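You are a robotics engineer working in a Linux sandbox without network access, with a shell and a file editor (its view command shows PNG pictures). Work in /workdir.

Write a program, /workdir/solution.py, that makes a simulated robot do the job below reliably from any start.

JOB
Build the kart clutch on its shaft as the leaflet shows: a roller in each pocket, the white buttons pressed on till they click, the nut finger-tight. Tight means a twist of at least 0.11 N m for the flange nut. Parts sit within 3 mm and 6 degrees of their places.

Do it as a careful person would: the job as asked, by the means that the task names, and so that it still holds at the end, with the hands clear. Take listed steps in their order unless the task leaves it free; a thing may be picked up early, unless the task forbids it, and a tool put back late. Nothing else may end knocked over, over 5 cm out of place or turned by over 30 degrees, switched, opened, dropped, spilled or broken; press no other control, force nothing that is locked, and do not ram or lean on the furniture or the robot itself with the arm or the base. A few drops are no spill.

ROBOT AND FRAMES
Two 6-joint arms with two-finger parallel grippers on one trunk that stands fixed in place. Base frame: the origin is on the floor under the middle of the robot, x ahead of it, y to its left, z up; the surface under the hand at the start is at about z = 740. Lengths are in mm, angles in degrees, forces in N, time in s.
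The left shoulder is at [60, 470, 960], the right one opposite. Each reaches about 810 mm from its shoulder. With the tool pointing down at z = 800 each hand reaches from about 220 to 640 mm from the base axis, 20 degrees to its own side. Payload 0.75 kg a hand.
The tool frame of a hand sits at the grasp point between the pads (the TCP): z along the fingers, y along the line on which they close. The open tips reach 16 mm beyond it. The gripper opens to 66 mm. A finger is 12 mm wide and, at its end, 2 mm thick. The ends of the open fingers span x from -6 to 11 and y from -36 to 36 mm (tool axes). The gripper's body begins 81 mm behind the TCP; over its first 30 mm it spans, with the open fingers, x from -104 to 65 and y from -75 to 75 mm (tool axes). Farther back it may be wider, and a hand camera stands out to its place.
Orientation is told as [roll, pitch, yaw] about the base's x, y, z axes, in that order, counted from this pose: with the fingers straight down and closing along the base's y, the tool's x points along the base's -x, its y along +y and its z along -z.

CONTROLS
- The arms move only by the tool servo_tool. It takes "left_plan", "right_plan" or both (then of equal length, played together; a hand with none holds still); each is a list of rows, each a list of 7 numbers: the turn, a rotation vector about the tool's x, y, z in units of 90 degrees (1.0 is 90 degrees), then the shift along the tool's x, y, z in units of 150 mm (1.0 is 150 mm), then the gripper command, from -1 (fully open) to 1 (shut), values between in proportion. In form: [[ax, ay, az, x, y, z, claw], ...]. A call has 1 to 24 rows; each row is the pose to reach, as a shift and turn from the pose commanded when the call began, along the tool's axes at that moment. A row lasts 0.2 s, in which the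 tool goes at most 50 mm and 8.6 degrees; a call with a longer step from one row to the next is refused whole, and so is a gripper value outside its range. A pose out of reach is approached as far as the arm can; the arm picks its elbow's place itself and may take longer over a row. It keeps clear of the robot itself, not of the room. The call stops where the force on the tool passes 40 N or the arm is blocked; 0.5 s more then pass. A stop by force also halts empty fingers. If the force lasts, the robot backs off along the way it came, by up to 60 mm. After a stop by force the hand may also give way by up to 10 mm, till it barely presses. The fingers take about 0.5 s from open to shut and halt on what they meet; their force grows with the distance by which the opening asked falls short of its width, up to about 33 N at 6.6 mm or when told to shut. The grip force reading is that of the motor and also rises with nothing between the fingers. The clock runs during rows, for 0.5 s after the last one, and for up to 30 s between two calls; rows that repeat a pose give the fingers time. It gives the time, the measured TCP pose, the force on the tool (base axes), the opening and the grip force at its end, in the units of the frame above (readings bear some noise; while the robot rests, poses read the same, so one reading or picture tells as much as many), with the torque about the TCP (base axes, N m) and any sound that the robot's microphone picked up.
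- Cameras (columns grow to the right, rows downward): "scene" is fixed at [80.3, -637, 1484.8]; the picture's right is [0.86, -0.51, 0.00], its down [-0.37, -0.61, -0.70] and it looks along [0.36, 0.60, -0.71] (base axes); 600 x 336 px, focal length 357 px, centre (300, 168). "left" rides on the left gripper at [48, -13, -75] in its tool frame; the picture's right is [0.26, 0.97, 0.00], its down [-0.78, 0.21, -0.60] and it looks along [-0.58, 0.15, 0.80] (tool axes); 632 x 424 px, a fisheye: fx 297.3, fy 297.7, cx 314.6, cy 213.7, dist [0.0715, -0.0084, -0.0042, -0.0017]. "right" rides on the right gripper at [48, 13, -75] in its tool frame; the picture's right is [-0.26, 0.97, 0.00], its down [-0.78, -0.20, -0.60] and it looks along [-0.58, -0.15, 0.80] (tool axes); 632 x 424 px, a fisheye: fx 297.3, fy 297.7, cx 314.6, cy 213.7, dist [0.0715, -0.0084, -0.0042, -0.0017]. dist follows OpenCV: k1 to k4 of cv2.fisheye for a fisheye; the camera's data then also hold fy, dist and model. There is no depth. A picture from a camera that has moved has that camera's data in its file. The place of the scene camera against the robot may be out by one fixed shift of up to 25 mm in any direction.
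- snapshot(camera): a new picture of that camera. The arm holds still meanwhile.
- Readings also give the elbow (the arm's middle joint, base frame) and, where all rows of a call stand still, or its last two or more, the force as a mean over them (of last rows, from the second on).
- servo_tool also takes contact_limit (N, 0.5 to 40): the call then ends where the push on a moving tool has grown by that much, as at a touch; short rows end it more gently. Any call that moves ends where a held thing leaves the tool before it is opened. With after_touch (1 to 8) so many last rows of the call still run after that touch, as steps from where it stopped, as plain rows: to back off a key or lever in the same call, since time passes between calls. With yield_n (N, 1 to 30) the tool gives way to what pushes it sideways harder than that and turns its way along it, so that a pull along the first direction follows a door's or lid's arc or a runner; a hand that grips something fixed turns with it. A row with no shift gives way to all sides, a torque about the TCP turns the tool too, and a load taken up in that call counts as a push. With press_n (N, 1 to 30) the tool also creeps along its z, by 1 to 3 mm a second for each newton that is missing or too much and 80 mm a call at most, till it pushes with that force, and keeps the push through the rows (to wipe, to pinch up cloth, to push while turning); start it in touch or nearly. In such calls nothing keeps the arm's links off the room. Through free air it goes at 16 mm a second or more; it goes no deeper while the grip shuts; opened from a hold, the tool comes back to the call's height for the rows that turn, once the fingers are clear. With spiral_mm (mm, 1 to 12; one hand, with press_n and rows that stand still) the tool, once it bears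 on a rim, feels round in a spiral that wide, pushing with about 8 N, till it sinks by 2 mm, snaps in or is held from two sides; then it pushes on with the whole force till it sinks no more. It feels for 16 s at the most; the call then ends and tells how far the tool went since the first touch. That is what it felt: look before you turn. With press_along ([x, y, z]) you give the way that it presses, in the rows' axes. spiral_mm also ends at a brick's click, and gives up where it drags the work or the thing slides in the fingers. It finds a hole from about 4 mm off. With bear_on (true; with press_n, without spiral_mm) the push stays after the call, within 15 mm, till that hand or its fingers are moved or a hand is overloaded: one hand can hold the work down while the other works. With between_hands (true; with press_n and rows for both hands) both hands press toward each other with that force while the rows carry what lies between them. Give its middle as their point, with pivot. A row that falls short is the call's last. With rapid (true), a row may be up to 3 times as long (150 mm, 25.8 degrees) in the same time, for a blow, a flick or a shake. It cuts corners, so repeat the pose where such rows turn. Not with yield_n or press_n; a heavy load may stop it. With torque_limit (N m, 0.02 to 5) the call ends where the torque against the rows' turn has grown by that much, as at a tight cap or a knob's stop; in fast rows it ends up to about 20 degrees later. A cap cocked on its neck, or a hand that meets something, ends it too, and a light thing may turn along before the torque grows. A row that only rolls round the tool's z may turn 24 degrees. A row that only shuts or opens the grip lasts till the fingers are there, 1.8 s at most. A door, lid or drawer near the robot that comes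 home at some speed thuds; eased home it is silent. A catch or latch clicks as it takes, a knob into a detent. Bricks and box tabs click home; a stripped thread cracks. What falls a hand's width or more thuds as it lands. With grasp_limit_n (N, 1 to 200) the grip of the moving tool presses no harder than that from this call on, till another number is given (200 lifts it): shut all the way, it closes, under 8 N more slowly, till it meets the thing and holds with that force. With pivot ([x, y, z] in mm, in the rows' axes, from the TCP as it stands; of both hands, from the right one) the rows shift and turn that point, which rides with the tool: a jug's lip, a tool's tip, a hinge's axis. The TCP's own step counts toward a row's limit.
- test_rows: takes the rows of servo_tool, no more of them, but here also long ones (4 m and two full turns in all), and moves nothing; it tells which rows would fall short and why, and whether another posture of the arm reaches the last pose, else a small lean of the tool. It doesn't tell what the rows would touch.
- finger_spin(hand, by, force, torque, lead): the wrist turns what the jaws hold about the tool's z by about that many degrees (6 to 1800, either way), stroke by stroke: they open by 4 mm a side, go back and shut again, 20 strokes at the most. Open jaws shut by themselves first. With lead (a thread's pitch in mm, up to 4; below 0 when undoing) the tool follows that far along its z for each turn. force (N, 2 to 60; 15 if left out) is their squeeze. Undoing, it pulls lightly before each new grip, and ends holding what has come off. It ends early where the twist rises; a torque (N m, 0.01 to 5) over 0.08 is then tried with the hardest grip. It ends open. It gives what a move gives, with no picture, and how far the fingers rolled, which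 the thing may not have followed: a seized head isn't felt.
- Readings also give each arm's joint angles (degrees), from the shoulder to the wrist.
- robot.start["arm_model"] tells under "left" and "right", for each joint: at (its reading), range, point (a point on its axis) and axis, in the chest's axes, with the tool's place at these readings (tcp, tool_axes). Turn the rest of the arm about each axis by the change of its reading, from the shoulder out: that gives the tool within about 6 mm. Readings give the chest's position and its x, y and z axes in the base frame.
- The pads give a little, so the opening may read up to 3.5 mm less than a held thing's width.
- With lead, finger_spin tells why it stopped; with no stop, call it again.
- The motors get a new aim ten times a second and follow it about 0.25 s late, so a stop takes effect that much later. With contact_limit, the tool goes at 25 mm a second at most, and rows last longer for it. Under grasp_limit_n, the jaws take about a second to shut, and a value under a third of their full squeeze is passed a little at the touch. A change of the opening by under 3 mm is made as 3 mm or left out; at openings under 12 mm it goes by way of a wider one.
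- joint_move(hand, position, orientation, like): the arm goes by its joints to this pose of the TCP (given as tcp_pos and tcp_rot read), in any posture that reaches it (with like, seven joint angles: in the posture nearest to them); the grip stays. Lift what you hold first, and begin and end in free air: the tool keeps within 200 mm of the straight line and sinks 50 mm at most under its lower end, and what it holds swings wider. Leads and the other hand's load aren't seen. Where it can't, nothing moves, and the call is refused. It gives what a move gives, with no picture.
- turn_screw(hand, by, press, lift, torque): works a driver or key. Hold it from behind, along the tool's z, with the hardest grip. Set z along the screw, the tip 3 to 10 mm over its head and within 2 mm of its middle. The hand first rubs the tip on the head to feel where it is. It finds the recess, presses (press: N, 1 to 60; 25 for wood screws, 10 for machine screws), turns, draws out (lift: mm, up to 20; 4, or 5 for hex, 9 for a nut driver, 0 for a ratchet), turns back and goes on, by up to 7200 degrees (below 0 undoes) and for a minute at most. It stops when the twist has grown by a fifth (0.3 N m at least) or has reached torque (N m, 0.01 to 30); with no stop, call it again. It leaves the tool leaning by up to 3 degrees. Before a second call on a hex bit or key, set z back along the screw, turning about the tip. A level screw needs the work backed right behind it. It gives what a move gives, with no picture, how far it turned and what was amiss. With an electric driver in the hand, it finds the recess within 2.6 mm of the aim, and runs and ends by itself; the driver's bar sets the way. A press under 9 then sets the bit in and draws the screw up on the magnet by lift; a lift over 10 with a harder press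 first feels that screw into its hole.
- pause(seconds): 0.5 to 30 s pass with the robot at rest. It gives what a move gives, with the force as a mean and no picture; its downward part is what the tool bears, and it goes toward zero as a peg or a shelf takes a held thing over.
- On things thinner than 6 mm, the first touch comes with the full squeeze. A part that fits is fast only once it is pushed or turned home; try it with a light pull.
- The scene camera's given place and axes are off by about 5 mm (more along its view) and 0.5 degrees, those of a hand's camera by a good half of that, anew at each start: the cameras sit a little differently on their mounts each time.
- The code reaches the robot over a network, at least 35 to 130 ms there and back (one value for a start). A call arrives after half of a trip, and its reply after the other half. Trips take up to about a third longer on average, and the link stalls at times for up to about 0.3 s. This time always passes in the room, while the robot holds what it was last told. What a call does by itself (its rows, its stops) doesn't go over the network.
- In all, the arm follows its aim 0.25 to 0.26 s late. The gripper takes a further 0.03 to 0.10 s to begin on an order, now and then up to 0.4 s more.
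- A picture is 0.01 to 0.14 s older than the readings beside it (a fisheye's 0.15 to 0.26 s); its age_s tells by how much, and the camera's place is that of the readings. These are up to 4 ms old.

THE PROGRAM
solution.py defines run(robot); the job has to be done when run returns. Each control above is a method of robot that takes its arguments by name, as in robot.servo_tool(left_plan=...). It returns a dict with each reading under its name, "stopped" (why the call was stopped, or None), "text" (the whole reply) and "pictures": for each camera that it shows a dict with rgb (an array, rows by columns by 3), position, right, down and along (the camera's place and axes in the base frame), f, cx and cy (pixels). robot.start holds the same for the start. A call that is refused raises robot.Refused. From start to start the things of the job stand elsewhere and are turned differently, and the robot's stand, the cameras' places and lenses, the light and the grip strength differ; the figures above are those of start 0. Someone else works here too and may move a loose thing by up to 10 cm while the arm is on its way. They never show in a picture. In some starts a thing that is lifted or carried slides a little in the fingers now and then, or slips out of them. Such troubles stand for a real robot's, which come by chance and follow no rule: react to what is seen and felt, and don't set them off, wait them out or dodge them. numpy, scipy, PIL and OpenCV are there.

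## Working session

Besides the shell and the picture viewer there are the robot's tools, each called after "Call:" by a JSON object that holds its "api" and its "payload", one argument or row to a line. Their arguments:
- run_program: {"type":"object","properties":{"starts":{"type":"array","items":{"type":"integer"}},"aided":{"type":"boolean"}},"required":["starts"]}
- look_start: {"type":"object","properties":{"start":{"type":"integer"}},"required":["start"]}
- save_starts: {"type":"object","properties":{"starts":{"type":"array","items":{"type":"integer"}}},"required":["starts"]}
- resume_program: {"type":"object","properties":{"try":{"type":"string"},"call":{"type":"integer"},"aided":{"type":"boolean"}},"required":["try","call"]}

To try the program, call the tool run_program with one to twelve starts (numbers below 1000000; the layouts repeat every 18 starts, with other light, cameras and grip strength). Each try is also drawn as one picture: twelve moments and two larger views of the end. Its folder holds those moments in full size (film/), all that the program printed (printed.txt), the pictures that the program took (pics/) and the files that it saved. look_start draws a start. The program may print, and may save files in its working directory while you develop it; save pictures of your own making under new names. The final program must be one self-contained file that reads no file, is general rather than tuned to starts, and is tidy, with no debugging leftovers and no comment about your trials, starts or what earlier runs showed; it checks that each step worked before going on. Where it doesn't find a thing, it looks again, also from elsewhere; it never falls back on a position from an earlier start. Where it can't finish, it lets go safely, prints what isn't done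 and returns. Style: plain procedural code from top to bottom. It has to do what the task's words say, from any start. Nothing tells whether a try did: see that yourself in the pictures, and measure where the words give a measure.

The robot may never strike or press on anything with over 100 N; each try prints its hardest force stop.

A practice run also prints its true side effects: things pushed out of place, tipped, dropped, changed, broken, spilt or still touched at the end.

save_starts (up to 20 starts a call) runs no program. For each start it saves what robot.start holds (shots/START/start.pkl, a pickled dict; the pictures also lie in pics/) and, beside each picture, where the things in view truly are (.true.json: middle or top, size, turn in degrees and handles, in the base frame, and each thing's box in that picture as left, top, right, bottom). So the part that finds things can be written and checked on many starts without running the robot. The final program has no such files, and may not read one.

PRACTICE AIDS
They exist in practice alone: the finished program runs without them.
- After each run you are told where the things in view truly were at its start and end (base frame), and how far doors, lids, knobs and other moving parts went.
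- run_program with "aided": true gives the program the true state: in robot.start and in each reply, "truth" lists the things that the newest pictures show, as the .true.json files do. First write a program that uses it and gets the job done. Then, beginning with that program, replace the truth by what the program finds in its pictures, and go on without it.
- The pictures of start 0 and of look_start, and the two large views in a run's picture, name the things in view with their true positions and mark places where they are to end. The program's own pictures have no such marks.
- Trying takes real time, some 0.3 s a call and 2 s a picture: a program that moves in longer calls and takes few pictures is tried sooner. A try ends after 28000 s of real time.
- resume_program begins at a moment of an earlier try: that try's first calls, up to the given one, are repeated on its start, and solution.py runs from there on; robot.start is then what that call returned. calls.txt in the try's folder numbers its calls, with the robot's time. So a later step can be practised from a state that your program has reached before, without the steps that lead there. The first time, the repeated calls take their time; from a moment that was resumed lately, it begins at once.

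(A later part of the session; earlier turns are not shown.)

```bash
cd /workdir && ls src dev && wc -l src/*.py && cat build.sh dev/spy.py dev/full.py
```

```text
dev:
base.py
cal0.pkl
e1.py
e2.py
e3.py
e4.py
e5.py
e6.py
e7.py
fitk.py
full.py
kin.py
lib.py
mont.py
mot.py
poses_009_start0.pkl
poses_009_start22.pkl
rz.py
sfm.py
show.py
spy.py
survopt.py
tcal.py
tfind.py
thand.py
thand2.py
tinhand.py
tplan.py
tplan2.py
x1.py
x2.py
x3.py
x4.py
x5.py
x6.py
x7.py
x8.py
x9.py

src:
10_geometry.py
20_camera.py
25_hand.py
30_calibration.py
40_edges.py
50_motion.py
55_survey.py
60_find.py
65_plan.py
70_handling.py
80_rings.py
85_pockets.py
90_run.py
  142 src/10_geometry.py
  106 src/20_camera.py
   39 src/25_hand.py
   94 src/30_calibration.py
  124 src/40_edges.py
  157 src/50_motion.py
   46 src/55_survey.py
  214 src/60_find.py
  205 src/65_plan.py
  328 src/70_handling.py
   85 src/80_rings.py
  149 src/85_pockets.py
   83 src/90_run.py
 1772 total
#!/bin/sh
# usage: build.sh [dev files...]
cd /workdir; cat src/*.py "$@" > solution.py; python3 -m py_compile solution.py

# ---- dev harness
import pickle, time, os, glob
np.set_printoptions(precision=1,suppress=True,linewidth=200)
_LOG=open('dbg.txt','w'); ROBOT=[None]
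def dbg(*a):
    print(ROBOT[0].n if ROBOT[0] else '',*['%.2f'%x if isinstance(x,(float,np.floating)) else x for x in a],file=_LOG,flush=True)
def lean_of(R): return '%d/%d'%(wrap(azimuth(R[:,1])-90),np.degrees(np.arctan2(-R[2,0],-R[2,2])))
class Spy:
    def __init__(s,robot,n=0): s.r=robot; s.start=robot.start; s.n=n; s.log=[]; s.Refused=robot.Refused; ROBOT[0]=s
    def __getattr__(s,k):
        f=getattr(s.r,k)
        def g(**kw):
            r=f(**kw); s.n+=1; s.last=r
            if k!='snapshot':
                s.log.append((s.n,k,kw,{a:b for a,b in r.items() if a not in('pictures','truth')},{h:ARM[h].get('aim') for h in HANDS},dict(LOAD)))
                extra=[l for l in r['text'].split('\n') if not l.startswith(('left_','right_','t:','chest','left joints','right joints'))]
                if r['stopped'] or extra: dbg('  !!',k,r['stopped'],' | '.join(extra)[:330])
            return r
        return g
_look=look
def look(robot,hand):
    v=_look(robot,hand); v['call']=robot.n; H=HELD[hand]
    pickle.dump(dict(hand=hand,q=v['q'],width=v['width'],rgb=v['rgb'],truth=robot.last.get('truth'),call=robot.n,load=LOAD[hand],
        held=H and (H['kind'],)+held_pose(hand)),open('v%03d.pkl'%robot.n,'wb'))
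    return v
STATE=('ARM','WORK','THINGS','HELD','LOAD')
def keep(robot):
    pickle.dump({k:globals()[k] for k in STATE},open('s%d.pkl'%robot.n,'wb')); pickle.dump(ARM,open('arm.pkl','wb')); dbg('kept')
def recall(robot):
    """find the saved state that belongs to this resumed moment"""
    t,q=robot.start['t'],np.r_[robot.start['left_tcp_pos'],robot.start['right_tcp_pos']]
    best=None
    for f in glob.glob('/workdir/runs/%s_start*/s%d.pkl'%RESUME):
        S=pickle.load(open(f,'rb')); e=np.abs(np.r_[forward('left',S['ARM']['left']['q'])[0],forward('right',S['ARM']['right']['q'])[0]]-q).max()
        if best is None or e<best[0]: best=(e,S)
    globals().update(best[1]); dbg('recalled',best[0]); take_readings(robot.start)

_run=run; _fit_next=fit_next
def fit_next(robot,kind):
    keep(robot); t=time.process_time(); ok=_fit_next(robot,kind); dbg('## done',kind,ok,'cpu %.0f'%(time.process_time()-t),'t',robot.last['t']); return ok
def run(robot):
    robot=Spy(robot)
    try: _run(robot)
    finally: pickle.dump(robot.log,open('log.pkl','wb')); keep(robot)
```

```bash
cd /workdir && cat src/10_geometry.py src/20_camera.py src/25_hand.py src/30_calibration.py
```

```text
import cv2
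import numpy as np
from scipy.spatial.transform import Rotation

# ---------------------------------------------------------------- geometry

HANDS = ('left', 'right')
OTHER = {'left': 'right', 'right': 'left'}
UP = np.array([0.0, 0.0, 1.0])
TOOL_DOWN = np.diag([-1.0, 1.0, -1.0])
TABLE = 740.0


def rot(vector):
    """Rotation matrix of a rotation vector in degrees."""
    return cv2.Rodrigues(np.radians(np.asarray(vector, float)))[0]


def rotvec(matrix):
    return Rotation.from_matrix(matrix).as_rotvec(degrees=True)


def rot_x(angle):
    return rot([angle, 0, 0])


def rot_y(angle):
    return rot([0, angle, 0])


def rot_z(angle):
    return rot([0, 0, angle])


def wrap(angle, period=360.0):
    return (angle + period / 2) % period - period / 2


def unit(vector):
    return vector / np.maximum(np.linalg.norm(vector, axis=-1, keepdims=True), 1e-9)


def heading(angle):
    """Level unit vector at an azimuth in degrees."""
    return np.array([np.cos(np.radians(angle)), np.sin(np.radians(angle)), 0.0])


def azimuth(vector):
    return np.degrees(np.arctan2(vector[1], vector[0]))


def gap(a, b):
    """Level distance between two points."""
    return np.hypot(a[0] - b[0], a[1] - b[1])


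def at_height(point, z):
    return np.array([point[0], point[1], z], float)


def tool_turn(facing, lean):
    """Tool axes with the camera looking toward `facing` and the fingers leaning that way."""
    return rot_z(facing) @ rot_y(-lean) @ TOOL_DOWN


# ---------------------------------------------------------------- kinematics
# Joint vectors: base turn, shoulder, elbow, forearm roll, wrist pitch, tool roll.

SHOULDER = {'left': np.array([60.0, 470.0, 959.6]), 'right': np.array([60.0, -470.0, 959.6])}
UPPER_ARM = np.array([60.0, 0.0, 300.0])
FOREARM, HAND_LENGTH = 300.0, 199.4
MIRROR = np.array([-1, 1, 1, -1, 1, -1])
LOAD = {'left': 0.0, 'right': 0.0}


def chain(hand, q):
    """Tool position and axes, and each joint's axis and pivot."""
    base = rot_z(q[0])
    upper = base @ rot_y(q[1])
    fore = upper @ rot_y(q[2])
    rolled = fore @ rot_z(q[3])
    pitched = rolled @ rot_y(q[4])
    tool = pitched @ rot_z(q[5])
    shoulder = SHOULDER[hand]
    elbow = shoulder + upper @ UPPER_ARM
    wrist = elbow + FOREARM * fore[:, 2]
    axes = np.array([base[:, 2], upper[:, 1], fore[:, 1], rolled[:, 2], pitched[:, 1], tool[:, 2]])
    pivots = np.array([shoulder, shoulder, elbow, wrist, wrist, wrist])
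    return wrist + HAND_LENGTH * tool[:, 2], tool, axes, pivots


def forward(hand, q):
    return chain(hand, q)[:2]


def jacobian(hand, q):
    """Tool shift (mm) and turn (degrees) for each degree of each joint."""
    tip, _, axes, pivots = chain(hand, q)
    return np.vstack([np.radians(np.cross(axes, tip - pivots).T), axes.T])


def inverse(hand, positions, turns):
    """Elbow-up joint angles for one or many tool poses; beyond the arm's length the elbow is straight."""
    wrist = positions - HAND_LENGTH * turns[..., 2] - SHOULDER[hand]
    upper, crank = np.linalg.norm(UPPER_ARM), np.arctan2(UPPER_ARM[0], UPPER_ARM[2])
    reach = np.clip(np.linalg.norm(wrist, axis=-1), 60, upper + FOREARM - 0.01)
    lift = np.arccos((upper ** 2 + reach ** 2 - FOREARM ** 2) / (2 * upper * reach))
    q0 = np.arctan2(wrist[..., 1], wrist[..., 0])
    q1 = np.arctan2(np.hypot(wrist[..., 0], wrist[..., 1]), wrist[..., 2]) - lift - crank
    q2 = np.arccos((reach ** 2 - upper ** 2 - FOREARM ** 2) / (2 * upper * FOREARM)) + crank
    rest = Rotation.from_euler('ZY', np.stack([q0, q1 + q2], -1)).inv().as_matrix() @ turns
    return np.degrees(np.stack([q0, q1, q2, np.arctan2(rest[..., 1, 2], rest[..., 0, 2]),
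                                np.arccos(np.clip(rest[..., 2, 2], -1, 1)),
                                np.arctan2(rest[..., 2, 1], -rest[..., 2, 0])], -1))


def weight_torque(hand, q):
    """Rough torque of the arm's weight and its load about each joint, in N m."""
    tip, tool, axes, pivots = chain(hand, q)
    shoulder, elbow, wrist = pivots[1:4]
    places = np.array([(shoulder + elbow) / 2, (elbow + wrist) / 2, wrist, wrist + 90 * tool[:, 2],
                       tip + 10 * tool[:, 2]])
    masses = np.array([1.2, 1.0, 0.6, 0.7, LOAD[hand]])
    carried = np.arange(6)[:, None] <= np.array([1, 2, 4, 5, 5])
    levers = ((places - pivots[:, None]) * (masses * carried)[..., None]).sum(1)
    return (np.cross(levers, -0.0098 * UP) * axes).sum(1)


def read_joints(hand, reply):
    """Joint angles of a reply, sharpened with the finer tool and elbow readings."""
    listed = np.delete(reply[hand + '_joint angles'], 2) * (MIRROR if hand == 'left' else 1)
    turn = Rotation.from_euler('xyz', reply[hand + '_tcp_rot'], degrees=True).as_matrix() @ TOOL_DOWN
    tip, tool, axes, pivots = chain(hand, listed)
    elbow = np.zeros((3, 6))
    elbow[:, :2] = np.radians(np.cross(axes[:2], pivots[2] - pivots[:2]).T)
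    weights = np.repeat([10, 20, 2, 25], [3, 3, 3, 6])
    rows = np.vstack([jacobian(hand, listed), elbow, np.eye(6)])
    errors = np.r_[reply[hand + '_tcp_pos'] - tip, rotvec(turn @ tool.T),
                   reply[hand + '_elbow'] - pivots[2], np.zeros(6)]
    return listed + np.linalg.lstsq(rows * weights[:, None], errors * weights, rcond=None)[0]


# ---------------------------------------------------------------- true poses
# The readings come from the motors. The true pose is the read one corrected by
# joint offsets, sag under the arm's weight, and a shifted base and camera mount.

TERMS = {'offset': [1.0, 1.5, 1.5, 2.0, 2.0, 3.0], 'sag': [0.0, 0.05, 0.1, 0.2, 0.2, 0.0],
         'base_shift': [3.0] * 3, 'base_turn': [0.4] * 3, 'mount_shift': [3.0] * 3, 'mount_turn': [0.3] * 3}
ARM = {hand: {term: np.zeros(len(spread)) for term, spread in TERMS.items()} for hand in HANDS}


def true_tool(hand, q):
    """True tool position and axes at these joint readings."""
    arm = ARM[hand]
    tip, tool = forward(hand, q + arm['offset'] + arm['sag'] * weight_torque(hand, q))
    base = rot(arm['base_turn'])
    return SHOULDER[hand] + arm['base_shift'] + base @ (tip - SHOULDER[hand]), base @ tool


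def rough_joints(hand, positions, turns):
    """Joint readings for one or many true tool poses, leaving out the sag."""
    arm = ARM[hand]
    base = rot(arm['base_turn'])
    positions = SHOULDER[hand] + (positions - SHOULDER[hand] - arm['base_shift']) @ base
    return inverse(hand, positions, base.T @ turns) - arm['offset']


def joints_for(hand, position, turn):
    """Joint readings at which the tool truly has this pose."""
    q = rough_joints(hand, position, turn)
    return q - ARM[hand]['sag'] * weight_torque(hand, q)


def mount(hand):
    """The camera's place and axes in the tool frame."""
    arm = ARM[hand]
    place, axes = arm['lens']['mount']
    return place + arm['mount_shift'], rot(arm['mount_turn']) @ axes


def locate(view):
    """Give a picture its true tool and camera pose."""
    tip, tool = true_tool(view['hand'], view['q'])
    place, axes = mount(view['hand'])
    view.update(tip=tip, tool=tool, eye=tip + tool @ place, axes=tool @ axes)
    return view


# ---------------------------------------------------------------- pictures

def learn_lens(hand, reply):
    picture = reply['pictures'][hand]
    tool = Rotation.from_euler('xyz', reply[hand + '_tcp_rot'], degrees=True).as_matrix() @ TOOL_DOWN
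    axes = np.array([picture['right'], picture['down'], picture['along']]).T
    ARM[hand]['lens'] = {
        'focal': np.array([picture['f'], picture.get('fy', picture['f'])]),
        'centre': np.array([picture['cx'], picture['cy']]),
        'dist': np.array(picture['dist']) if 'dist' in picture else None,
        'mount': (tool.T @ (np.array(picture['position']) - reply[hand + '_tcp_pos']),
                  Rotation.from_matrix(tool.T @ axes).as_matrix())}


def to_pixels(hand, local):
    """Pixels of points given in the camera's axes."""
    lens = ARM[hand]['lens']
    side = np.maximum(np.hypot(local[..., 0], local[..., 1]), 1e-9)
    angle = np.arctan2(side, local[..., 2])
    if lens['dist'] is None:
        radius = np.tan(np.minimum(angle, 1.5))
    else:
        angle = np.minimum(angle, 1.4)
        radius = angle * np.polyval(np.r_[lens['dist'][::-1], 1], angle ** 2)
    return lens['centre'] + lens['focal'] * local[..., :2] * (radius / side)[..., None]


def project(view, points):
    return to_pixels(view['hand'], (points - view['eye']) @ view['axes'])


def sample(image, pixels, interpolation=cv2.INTER_LINEAR):
    """Values of an image at an array of pixel positions; zero outside."""
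    grid = np.ascontiguousarray(pixels.reshape(-1, pixels.shape[-2], 2), np.float32)
    values = cv2.remap(image, grid, None, interpolation)
    return values.reshape(pixels.shape[:-1] + image.shape[2:])


def blur(image, sigma):
    return cv2.GaussianBlur(image, (0, 0), sigma)


def disc(radius):
    return cv2.getStructuringElement(cv2.MORPH_ELLIPSE, (2 * int(radius) + 1,) * 2)


def level_grid(low, high, z, step=1.0):
    """Points of a level rectangle; rows run along x, columns along y."""
    x, y = np.meshgrid(np.arange(low[0], high[0], step), np.arange(low[1], high[1], step), indexing='ij')
    return np.dstack([x, y, np.full_like(x, z)])


def top_view(view, grid, flattest=0.5):
    """The picture resampled on a level grid, and where that is of use."""
    pixels = project(view, grid)
    steepness = (view['eye'][2] - grid[..., 2]) / np.linalg.norm(grid - view['eye'], axis=-1)
    seen = (sample(view['clear'], pixels, cv2.INTER_NEAREST) > 0) & (steepness > flattest)
    return sample(view['rgb'], pixels).astype(np.float32), seen


# ---------------------------------------------------------------- the hand's shape

def lattice(xs, ys, zs):
    return np.array([[x, y, z] for x in xs for y in ys for z in zs], float)


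FINGER_TIP = np.array([3.0, 0.6, 15.8])
HAND_BODY = np.vstack([lattice((-22, 0, 22), np.linspace(-75, 75, 8), (-76,)),
                       lattice((-22, 22), np.linspace(-75, 75, 8), (-102,)),
                       lattice((42, 63), (-22, 0, 22), (-72, -92)),
                       lattice((-108, -85, -62, -38), (-24, 0, 24), (-100, -135)),
                       lattice((-28, 28), (-26, 0, 26), (-125, -150, -175, -200))])


def finger_points(width, side):
    """Points on one finger, in the tool frame."""
    return np.array([[x, FINGER_TIP[1] + side * (width / 2 + y), FINGER_TIP[2] - depth]
                     for depth in (0, 4, 9, 15, 22, 30, 42, 56, 72, 90)
                     for x in np.linspace(-2 - 0.39 * min(depth, 58), 8 + 0.3 * min(depth, 62), 3)
                     for y in (0.14 * depth, 2 + 0.44 * min(depth, 60))])


def clear_of_fingers(view):
    """Mask of the pixels that show neither a finger nor the dark rim of the lens."""
    hand = view['hand']
    place, axes = mount(hand)
    hidden = np.zeros(view['rgb'].shape[:2], np.uint8)
    for side in (-1, 1):
        pixels = to_pixels(hand, (finger_points(view['width'], side) - place) @ axes).reshape(-1, 6, 2)
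        for near, far in zip(pixels, pixels[1:]):
            cv2.fillConvexPoly(hidden, cv2.convexHull(np.vstack([near, far]).round().astype(np.int32)), 1)
    hidden = cv2.dilate(hidden, disc(4))
    lens = ARM[hand]['lens']
    rows, columns = np.indices(hidden.shape)
    off_axis = np.hypot(columns - lens['centre'][0], rows - lens['centre'][1]) / lens['focal'][0]
    clear = ((hidden == 0) & (off_axis < 1.1)).astype(np.uint8)
    return cv2.copyMakeBorder(clear[3:-3, 3:-3], 3, 3, 3, 3, cv2.BORDER_CONSTANT)


# ---------------------------------------------------------------- self-calibration

BENCH_LOW, BENCH_HIGH, MAP_STEP = (150, -720), (790, 720), 2.0


def grain_marks(view):
    """Knots and specks of the bench top: places, rays in the camera's axes, descriptors."""
    low = np.maximum(view['eye'][:2] - 480, BENCH_LOW)
    grid = level_grid(low, np.minimum(view['eye'][:2] + 480, BENCH_HIGH), TABLE)
    top, seen = top_view(view, grid)
    logs = np.log(blur(top, 1.2) + 8)
    tint = logs - np.median(logs[seen], axis=0)
    light = tint.mean(2)
    wood = seen & (np.linalg.norm(tint - light[..., None], axis=2) < 0.17) & (light > -0.6)
    wood = cv2.morphologyEx(wood.astype(np.uint8), cv2.MORPH_CLOSE, disc(4)) & seen
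    grey, weight = np.log(top.mean(2) + 8), wood.astype(np.float32)
    detail = (grey - blur(grey * weight, 12) / (blur(weight, 12) + 1e-4)) * weight
    detail = np.clip(128 + 300 * blur(detail, 0.9), 0, 255).astype(np.uint8)
    sift = cv2.SIFT_create(nfeatures=1500, contrastThreshold=0.012, edgeThreshold=6)
    spots = {k.pt: cv2.KeyPoint(*k.pt, k.size, 0, k.response, k.octave)
             for k in sift.detect(detail, cv2.erode(wood, disc(6))) if k.size < 14}
    if len(spots) < 12:
        return None
    spots, descriptors = sift.compute(detail, list(spots.values()))
    places = np.array([grid[0, 0] + [k.pt[1] - 0.25, k.pt[0] - 0.25, 0] for k in spots])
    return places, unit((places - view['eye']) @ view['axes']), descriptors


def match_marks(a, b, radius, tolerance):
    """Rays of the marks that two pictures have in common."""
    apart = np.hypot(*(a[0][:, None, k] - b[0][None, :, k] for k in range(2)))
    unlike = (a[2] ** 2).sum(1)[:, None] + (b[2] ** 2).sum(1) - 2 * a[2] @ b[2].T + 1e8 * (apart > radius)
    nearest = unlike.argmin(1)
    best = np.partition(unlike, 1, axis=1)
    first = np.flatnonzero((best[:, 0] < 300 ** 2) & (best[:, 0] < 0.72 * best[:, 1])
                           & (unlike.argmin(0)[nearest] == np.arange(len(nearest))))
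    if len(first) < 12:
        return None
    warp, agreed = cv2.findHomography(a[0][first, :2], b[0][nearest[first], :2], cv2.RANSAC, tolerance)
    if warp is None or agreed.sum() < 12:
        return None
    first = first[agreed.ravel() > 0]
    return a[1][first], b[1][nearest[first]]


def adjust_terms(views, pairs):
    """Fit the correction terms so that matched rays meet on the bench; gives the misfit in mm."""
    slots = [(hand, term, k, spread) for hand in HANDS for term, spreads in TERMS.items()
             for k, spread in enumerate(spreads) if spread]
    spreads = np.array([slot[3] for slot in slots])
    owners = [np.concatenate([[pair[k]] * len(pair[2]) for pair in pairs]) for k in (0, 1)]
    rays = [np.concatenate([pair[k] for pair in pairs]) for k in (2, 3)]

    def misfit(values):
        for (hand, term, k, _), value in zip(slots, values):
            ARM[hand][term][k] = value
        eyes = np.array([locate(view)['eye'] for view in views])
        axes = np.array([view['axes'] for view in views])
        hits, ranges = [], 0
        for owner, ray in zip(owners, rays):
            way = np.einsum('nij,nj->ni', axes[owner], ray)
            length = (TABLE - eyes[owner, 2]) / way[:, 2]
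            hits.append(eyes[owner, :2] + way[:, :2] * length[:, None])
            ranges = ranges + length
        return ((hits[0] - hits[1]) * (700 / ranges)[:, None]).ravel()

    values = np.array([ARM[hand][term][k] for hand, term, k, _ in slots])
    for softness in (8, 3, 1.5, 0.7, 0.7):
        errors = misfit(values)
        slopes = np.array([misfit(values + 0.01 * step) - errors for step in np.eye(len(slots))]).T / 0.01
        weighted = slopes.T * (0.5 / (1 + (errors / softness) ** 2))
        values -= np.linalg.solve(weighted @ slopes + np.diag(spreads ** -2.0),
                                  weighted @ errors + values / spreads ** 2)
    return np.median(np.abs(misfit(values)))


def calibrate(views):
    """Find the arms' correction terms from the survey; tells whether that worked."""
    for radius, tolerance in ((90, 3.0), (7, 1.3)):
        marks = [grain_marks(locate(view)) for view in views]
        pairs = []
        for i, a in enumerate(marks):
            for j, b in enumerate(marks[:i]):
                common = match_marks(a, b, radius, tolerance) if a and b else None
                if common:
                    pairs.append((i, j) + common)
        if len(pairs) < len(views):
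            return False
        misfit = adjust_terms(views, pairs)
    tied = [views[k]['hand'] for k in {k for pair in pairs for k in pair[:2]}]
    print('calibration: %d marks, misfit %.2f mm' % (sum(len(pair[2]) for pair in pairs), misfit))
    return misfit < 0.7 and all(tied.count(hand) >= 6 for hand in HANDS)
```

```bash
cd /workdir && cat src/40_edges.py src/50_motion.py src/55_survey.py
```

```text
# ---------------------------------------------------------------- shapes of the parts
# An outline is an array of short 3D strokes: [..., n, (point, direction), xyz].

def circle(radius, z, centre=(0, 0)):
    angles = np.linspace(0, 2 * np.pi, int(12 + 1.5 * radius), endpoint=False)
    out = np.c_[np.cos(angles), np.sin(angles), 0 * angles]
    return np.stack([radius * out + [centre[0], centre[1], z], np.cross(UP, out)], 1)


def segment(a, b):
    a, b = np.array(a, float), np.array(b, float)
    count = int(np.clip(np.linalg.norm(b - a) / 2, 2, 14))
    points = a + np.outer((np.arange(count) + 0.5) / count, b - a)
    return np.stack([points, np.tile(unit(b - a), (count, 1))], 1)


def repeated(strokes, angles):
    return np.vstack([np.vstack(strokes) @ rot_z(angle).T for angle in angles])


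POST_RADIUS, POCKET_RADIUS = 41.6, 36.5
POSTS, POCKETS = (30, 150, 270), range(0, 360, 60)

# A part's own z is its axis. Cones are (radius, z, radius, z) of an outer face; rims are
# (radius, z, side it is seen from); marks are further strokes on the upper side.
SHAPES = {
    'collar': {'cones': [(8.5, 31, 8.5, 60), (22, 16.5, 22, 28.5)], 'rims': [(21.5, 29.3, 1)]},
    'spacer': {'cones': [(15.9, 0.8, 15.9, 9.2)], 'rims': [(15.8, 9.4, 1), (9.1, 9.7, 1)]},
    'fixed sheave': {'cones': [(52, 0, 52, 2), (12, 20, 12, 58)], 'rims': [(52, 2, 1), (11.7, 58, 1), (9, 58, 1)]},
    'idler': {'cones': [(16.9, 0.8, 16.9, 13.2)], 'rims': [(16.8, 13.4, 1), (12.9, 13.6, 1)]},
    'sliding sheave': {
        'cones': [], 'rims': [(52, 21.5, 1), (49, 21.5, 1), (16.5, 32, 1), (12.9, 32, 1)],
        'marks': np.vstack([repeated([segment((24, y, 22), (47, y, 22)) for y in (-10.4, -8.65, 8.65, 10.4)], POCKETS),
                            repeated([circle(4.75, 23.5, (POST_RADIUS, 0)), circle(2.4, 33.5, (POST_RADIUS, 0))],
                                     POSTS)])},
    'roller': {'cones': [(9, -6.5, 9, 6.5)], 'rims': [(9, 6.5, 1), (9, -6.5, -1), (5.5, 6.5, 1), (5.5, -6.5, -1)]},
    'button': {'cones': [(6.5, -10.2, 6.5, -1.3), (6.5, -1.3, 6.5, 8), (6.5, 8, 4.5, 10.5)],
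               'rims': [(4.5, 10.5, 1), (6.2, -10.5, -1), (2.8, -9.5, -1)]},
    'ramp plate': {
        'cones': [], 'rims': [(49.7, 4, 1), (14.7, 16, 1), (9.3, 16, 1)],
        'marks': repeated([segment((34, -7.5, 4), (34, 7.5, 4)), segment((34, 7.5, 4), (49, 7.5, 4)),
                           segment((34, -7.5, 4), (49, -7.5, 4))], POSTS)},
    'washer': {'cones': [(15.9, 0.6, 15.9, 4.4)], 'rims': [(15.8, 4.5, 1), (6.6, 4.7, 1)]},
    'nut': {'cones': [(12.5, 0, 12.5, 2)], 'rims': [(12.5, 2, 1), (6, 14, 1), (12.5, 0, -1), (6, 0, -1)],
            'marks': repeated([segment((9, -5.2, 14), (9, 5.2, 14))], POCKETS)}}


def outline_of(kind, eye):
    """The strokes of a part that show from an eye given in the part's own axes."""
    shape, level = SHAPES[kind], unit(at_height(eye, 0))
    strokes = [circle(radius, z) for radius, z, side in shape['rims'] if (eye[2] - z) * side > 0]
    if 'marks' in shape and eye[2] > 20:
        strokes.append(shape['marks'])
    for low_radius, low, high_radius, high in shape['cones']:
        aside = np.degrees(np.arccos(min(low_radius / np.hypot(eye[0], eye[1]), 1)))
        for side in (-1, 1):
            out = rot_z(side * aside) @ level
            strokes.append(segment(low_radius * out + low * UP, high_radius * out + high * UP))
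        for radius, z, far in ((low_radius, low, eye[2] > low), (high_radius, high, eye[2] < high)):
            ring = circle(radius, z)
            if far:
                strokes.append(ring[ring[:, 0] @ level > radius * np.cos(np.radians(aside))])
    return np.vstack(strokes)


# ---------------------------------------------------------------- fitting outlines to pictures

def edge_field(view, sigma):
    """Colour gradient products of a picture, and where they are free of the fingers."""
    if ('edges', sigma) not in view:
        image = blur(np.sqrt(view['rgb'].astype(np.float32) + 4), sigma)
        dx, dy = (cv2.Sobel(image, cv2.CV_32F, k, 1 - k, scale=sigma / 8) for k in (1, 0))
        products = [(a * b).sum(2) for a, b in ((dx, dx), (dx, dy), (dy, dy))]
        view['edges', sigma] = np.dstack(products + [view['clear']])
    return view['edges', sigma]


def edge_support(view, strokes, sigma):
    """For each stroke, how clearly the picture has an edge along it (0 to 1), and whether it is in view."""
    pixels = project(view, strokes[..., 0, :])
    along = unit(project(view, strokes[..., 0, :] + 0.2 * strokes[..., 1, :]) - pixels)
    xx, xy, yy, shown = np.moveaxis(sample(edge_field(view, sigma), pixels), -1, 0)
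    across = xx * along[..., 1] ** 2 - 2 * xy * along[..., 0] * along[..., 1] + yy * along[..., 0] ** 2
    strength = np.maximum(across, 0) / np.sqrt(xx + yy + 1e-6) * (across / (xx + yy + 1e-6))
    return shown * strength / (strength + 0.5), shown


def posed(outline, positions, turns):
    """An outline at several poses."""
    strokes = np.einsum('nij,skj->nski', turns, outline, optimize=True)
    strokes[:, :, 0] += positions[:, None]
    return strokes


def fit_pose(views, kind, position, turn, shifts, twists=(), stiffness=0.0):
    """Search the pose at which a part's outline lies best on the pictures' edges.

    `shifts` and `twists` are the vectors (mm, degrees) by which it may be off.
    Gives the position, the turn and the mean support of the strokes in view.
    """
    moves = np.array([np.r_[v, 0, 0, 0] for v in shifts] + [np.r_[0, 0, 0, v] for v in twists]).reshape(-1, 6)
    outlines = [outline_of(kind, (view['eye'] - position) @ turn) for view in views]

    def poses(amounts):
        steps = amounts @ moves
        return position + steps[:, :3], Rotation.from_rotvec(steps[:, 3:], degrees=True).as_matrix() @ turn

    def support(amounts, sigma):
        sums = sum(np.sum(edge_support(view, posed(outline, *poses(amounts)), sigma), -1)
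                   for view, outline in zip(views, outlines))
        return sums[0] / np.maximum(sums[1], max(20, 0.9 * sums[1].mean()))

    chance = np.random.default_rng(0)
    amounts = chance.uniform(-1, 1, (150 * len(moves), len(moves)))
    for sigma in (2.4, 2.4, 1.5, 1.5, 0.9, 0.9, 0.9, 0.9):
        scores = support(amounts, sigma) - stiffness * (amounts ** 2).sum(1)
        best = amounts[np.argsort(-scores)[:4 + 3 * len(moves)]]
        scatter = chance.normal(size=(40 * len(moves), len(best))) @ (best - best[0]) * (1.3 / np.sqrt(len(best)))
        scatter += chance.normal(size=scatter.shape) * 0.008 * sigma
        amounts = np.vstack([best, np.clip(best[0] + scatter, -1, 1)])
    positions, turns = poses(best[:1])
    return positions[0], turns[0], support(best[:1], 0.9)[0]


# ---------------------------------------------------------------- moving the arms
# Each joint rests short of its aim by a bias, a sag and a friction band. These are
# learnt from the readings and added to the aims.

JOINT_LOW = np.array([-150, -60, 20, -160, 16, -168])
JOINT_HIGH = np.array([150, 68, 160, 160, 122, 168])
LAG_START = np.array([[0, 0, 0.28], [0, -0.11, 0.55], [0, -0.08, 0.5],
                      [0, -0.5, 0.17], [0, -0.6, 0.17], [0, 0, 0.4]])
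GIVE = np.array([0.25, 0.25, 0.18, 1.15, 1.4, 1.15])  # degrees for each N m
HELD = {'left': None, 'right': None}
HEARD = []


def take_readings(reply):
    for hand in HANDS:
        ARM[hand].update(q=read_joints(hand, reply), width=reply[hand + '_width'],
                         force=np.array(reply.get(hand + '_mean force', reply[hand + '_contact_force'])))
    HEARD.append(str(reply.get('heard', '')))
    return reply


def pose(hand):
    return true_tool(hand, ARM[hand]['q'])


def strain(q):
    """How near joint vectors come to the joints' ends; infinite beyond them."""
    margins = np.minimum(q - JOINT_LOW, JOINT_HIGH - q) / [30, 15, 35, 30, 20, 30]
    return np.where(margins.min(-1) > 0, (np.maximum(1 - margins, 0) ** 2).sum(-1), np.inf)


def lag_terms(hand, q, ways):
    return np.c_[np.ones(6), weight_torque(hand, q), ways]


def aim_for(hand, q, ways=np.zeros(6)):
    """The aim that brings the joints to q when they arrive moving in the given ways."""
    return q + (ARM[hand]['lag'] * lag_terms(hand, q, ways)).sum(1)


def learn_lag(hand, wanted, ways):
    """Kalman step on the lag of each joint that was meant to move."""
    arm = ARM[hand]
    for k, terms in enumerate(lag_terms(hand, wanted, ways)):
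        if ways[k]:
            doubt = arm['doubt'][k] + np.diag([0.1, 0, 0.01]) ** 2
            gain = doubt @ terms / (terms @ doubt @ terms + 0.08 ** 2)
            arm['lag'][k] += gain * np.clip(wanted[k] - arm['q'][k], -0.6, 0.6)
            arm['doubt'][k] = doubt - np.outer(gain, terms @ doubt)


def set_aim(robot, hand, aim):
    """Give the arm an absolute aim, so that the aim is known again."""
    tip, tool = forward(hand, aim)
    angles = Rotation.from_matrix(tool @ TOOL_DOWN.T).as_euler('xyz', degrees=True)
    take_readings(robot.joint_move(hand=hand, position=tip.tolist(), orientation=angles.tolist()))
    ARM[hand]['aim'] = aim


def step_size(hand, a, b):
    """The step between two joint vectors as a share of the longest row."""
    (tip_a, tool_a), (tip_b, tool_b) = forward(hand, a), forward(hand, b)
    return max(np.linalg.norm(tip_b - tip_a) / 48, np.linalg.norm(rotvec(tool_a.T @ tool_b)) / 8.3)


def play(robot, hand, aims, **options):
    """Send joint aims as rows; tells whether they all ran as asked."""
    arm = ARM[hand]
    aims = np.clip(aims, JOINT_LOW - 5, JOINT_HIGH + 1.6)
    rows = []
    for before, aim in zip([arm['aim']] + list(aims), aims):
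        rows += list(np.linspace(before, aim, int(step_size(hand, before, aim) * 1.1) + 2)[1:])
    for batch in np.array_split(rows, -(-len(rows) // 24)):
        tip, tool = forward(hand, arm['aim'])
        plan = [[*rotvec(tool.T @ turn) / 90, *tool.T @ (place - tip) / 150, arm['claw']]
                for place, turn in (forward(hand, aim) for aim in batch)]
        reply = take_readings(robot.servo_tool(**{hand + '_plan': plan}, **options))
        arm['aim'] = arm['q'] if reply['stopped'] else batch[-1]
        short = 'out of reach' in reply['text']
        if short:
            set_aim(robot, hand, aim_for(hand, arm['q']))
        if HELD[hand] and arm['width'] < HELD[hand]['grip']['width'] - 7:
            thing, HELD[hand], LOAD[hand] = HELD[hand], None, 0.0
            thing.update(position=pose(hand)[0], fitted=False, lost=True)
            raise RuntimeError('the %s slipped out of the fingers' % thing['kind'])
        if short or reply['stopped']:
            return False
    return True


def follow(robot, hand, path, pace=0.7, free=True, **options):
    """Move smoothly through joint readings; `free` says that nothing should be touched on the way."""
    path = np.array([ARM[hand]['q']] + list(path))
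    lengths = np.cumsum([0] + [step_size(hand, a, b) + np.abs(b - a).max() / 30 + 1e-6
                               for a, b in zip(path, path[1:])])
    ramp = np.arange(1.0, int(lengths[-1] / pace) + 5)
    speeds = np.minimum(1, np.minimum(ramp / 3, ramp[::-1] / 4))
    marks = lengths[-1] * np.cumsum(speeds) / speeds.sum()
    wanted = np.array([np.interp(marks, lengths, joint) for joint in path.T]).T
    steps = np.diff(wanted, axis=0, prepend=path[:1])
    ways = np.sign(steps) * (np.abs(steps) > 1e-4)
    aims = [aim_for(hand, q, way) for q, way in zip(wanted, ways)]
    done = play(robot, hand, aims + aims[-1:] * 5, **options)
    if free and not done:
        raise RuntimeError('the %s arm was held up on its way' % hand)
    if free and np.isfinite(strain(path[-1])):
        learn_lag(hand, path[-1], ways[-1])
    return done


def bear_down(robot, hand, point, q, force):
    """Aim so that a point of the tool, resting at these joint readings, pushes straight down."""
    slopes = jacobian(hand, q + ARM[hand]['offset'])
    levers = np.degrees(slopes[2]) + np.cross(slopes[3:].T, true_tool(hand, q)[1] @ point)[:, 2]
    bends = -force * levers / 1000 * GIVE
    aim = aim_for(hand, q, np.clip(bends / 0.3, -1, 1)) + bends
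    return play(robot, hand, np.linspace(ARM[hand]['aim'], aim, 4)[[1, 2, 3, 3, 3, 3]])


def rest(robot, hand, rows=2):
    """Let the joints sit in the middle of their friction."""
    return play(robot, hand, [aim_for(hand, ARM[hand]['q'])] * rows)


def nudged(hand, q, point, shift, twist=0.0, joints=(1, 3, 4, 5)):
    """Joint readings that shift a point of the tool and twist it about the vertical, by these joints."""
    joints, q = list(joints), q.copy()
    tip, start = true_tool(hand, q)
    goal = tip + start @ point + shift
    weights = np.array([1, 1, 1 if 1 in joints else 0.02, 1])
    for _ in range(3):
        tip, tool = true_tool(hand, q)
        slopes = jacobian(hand, q + ARM[hand]['offset'])
        slopes[:3] += np.radians(np.cross(slopes[3:].T, tool @ point).T)
        slopes = slopes[[0, 1, 2, 5]][:, joints] * weights[:, None]
        error = np.r_[goal - tip - tool @ point, twist - rotvec(tool @ start.T)[2]] * weights
        q[joints] += np.linalg.solve(slopes.T @ slopes + 0.01 * np.eye(len(joints)), slopes.T @ error)
    return q


def set_grip(robot, hand, width):
    """Open the fingers to a width, or shut them with 0."""
    ARM[hand]['claw'] = float(np.clip(1 - width / 33, -1, 1))
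    rest(robot, hand, 5)
    return ARM[hand]['width']


def wake_arms(robot):
    take_readings(robot.start)
    for hand in HANDS:
        learn_lens(hand, robot.start)
        spread = np.abs(LAG_START) * 0.25 + [0.1, 0, 0]
        ARM[hand].update(claw=-1.0, lag=LAG_START.copy(), doubt=np.array([np.diag(s ** 2) for s in spread]))
    for hand in HANDS:
        set_aim(robot, hand, aim_for(hand, ARM[hand]['q']))


# ---------------------------------------------------------------- looking round

SURVEY = np.array([[27, 41, 46, 21, 86, -109], [2, 23, 72, -21, 84, -89], [8, 28, 70, -17, 118, -12],
                   [0, 32, 60, 14, 118, 21], [18, 32, 62, 18, 117, 2], [35, 38, 47, 17, 77, 90],
                   [45, 32, 66, -10, 62, 40], [11, -7, 112, 17, 89, 7]], float)
PARKED = np.array([0.0, -10, 100, 0, 90, 0])


def sided(hand, q):
    """The right arm's joint vector mirrored for the left."""
    return q * MIRROR if hand == 'left' else q


PARK = {hand: sided(hand, PARKED) for hand in HANDS}


def look(robot, hand):
    rest(robot, hand)
    picture = robot.snapshot(camera=hand)['pictures'][hand]
    view = locate({'hand': hand, 'q': ARM[hand]['q'], 'width': ARM[hand]['width'], 'rgb': picture['rgb']})
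    view['clear'] = clear_of_fingers(view)
    return view


def survey(robot, swing=0):
    """Pictures of the whole bench from both hands, the arms swung by this angle."""
    views = []
    for hand in HANDS:
        ARM[hand]['claw'] = -1.0
        follow(robot, hand, [PARK[hand]])
    for hand in HANDS:
        for q in SURVEY + [swing, 0, 0, 0, 0, 0]:
            follow(robot, hand, [sided(hand, q)])
            views.append(look(robot, hand))
        follow(robot, hand, [PARK[hand]])
    return views


def masked(view, points):
    """The picture without what these points enclose."""
    hidden = np.zeros_like(view['clear'])
    cv2.fillConvexPoly(hidden, cv2.convexHull(project(view, points).round().astype(np.int32)), 1)
    return dict({key: view[key] for key in ('hand', 'rgb', 'eye', 'axes')},
                clear=view['clear'] * (1 - cv2.dilate(hidden, disc(3))))
```

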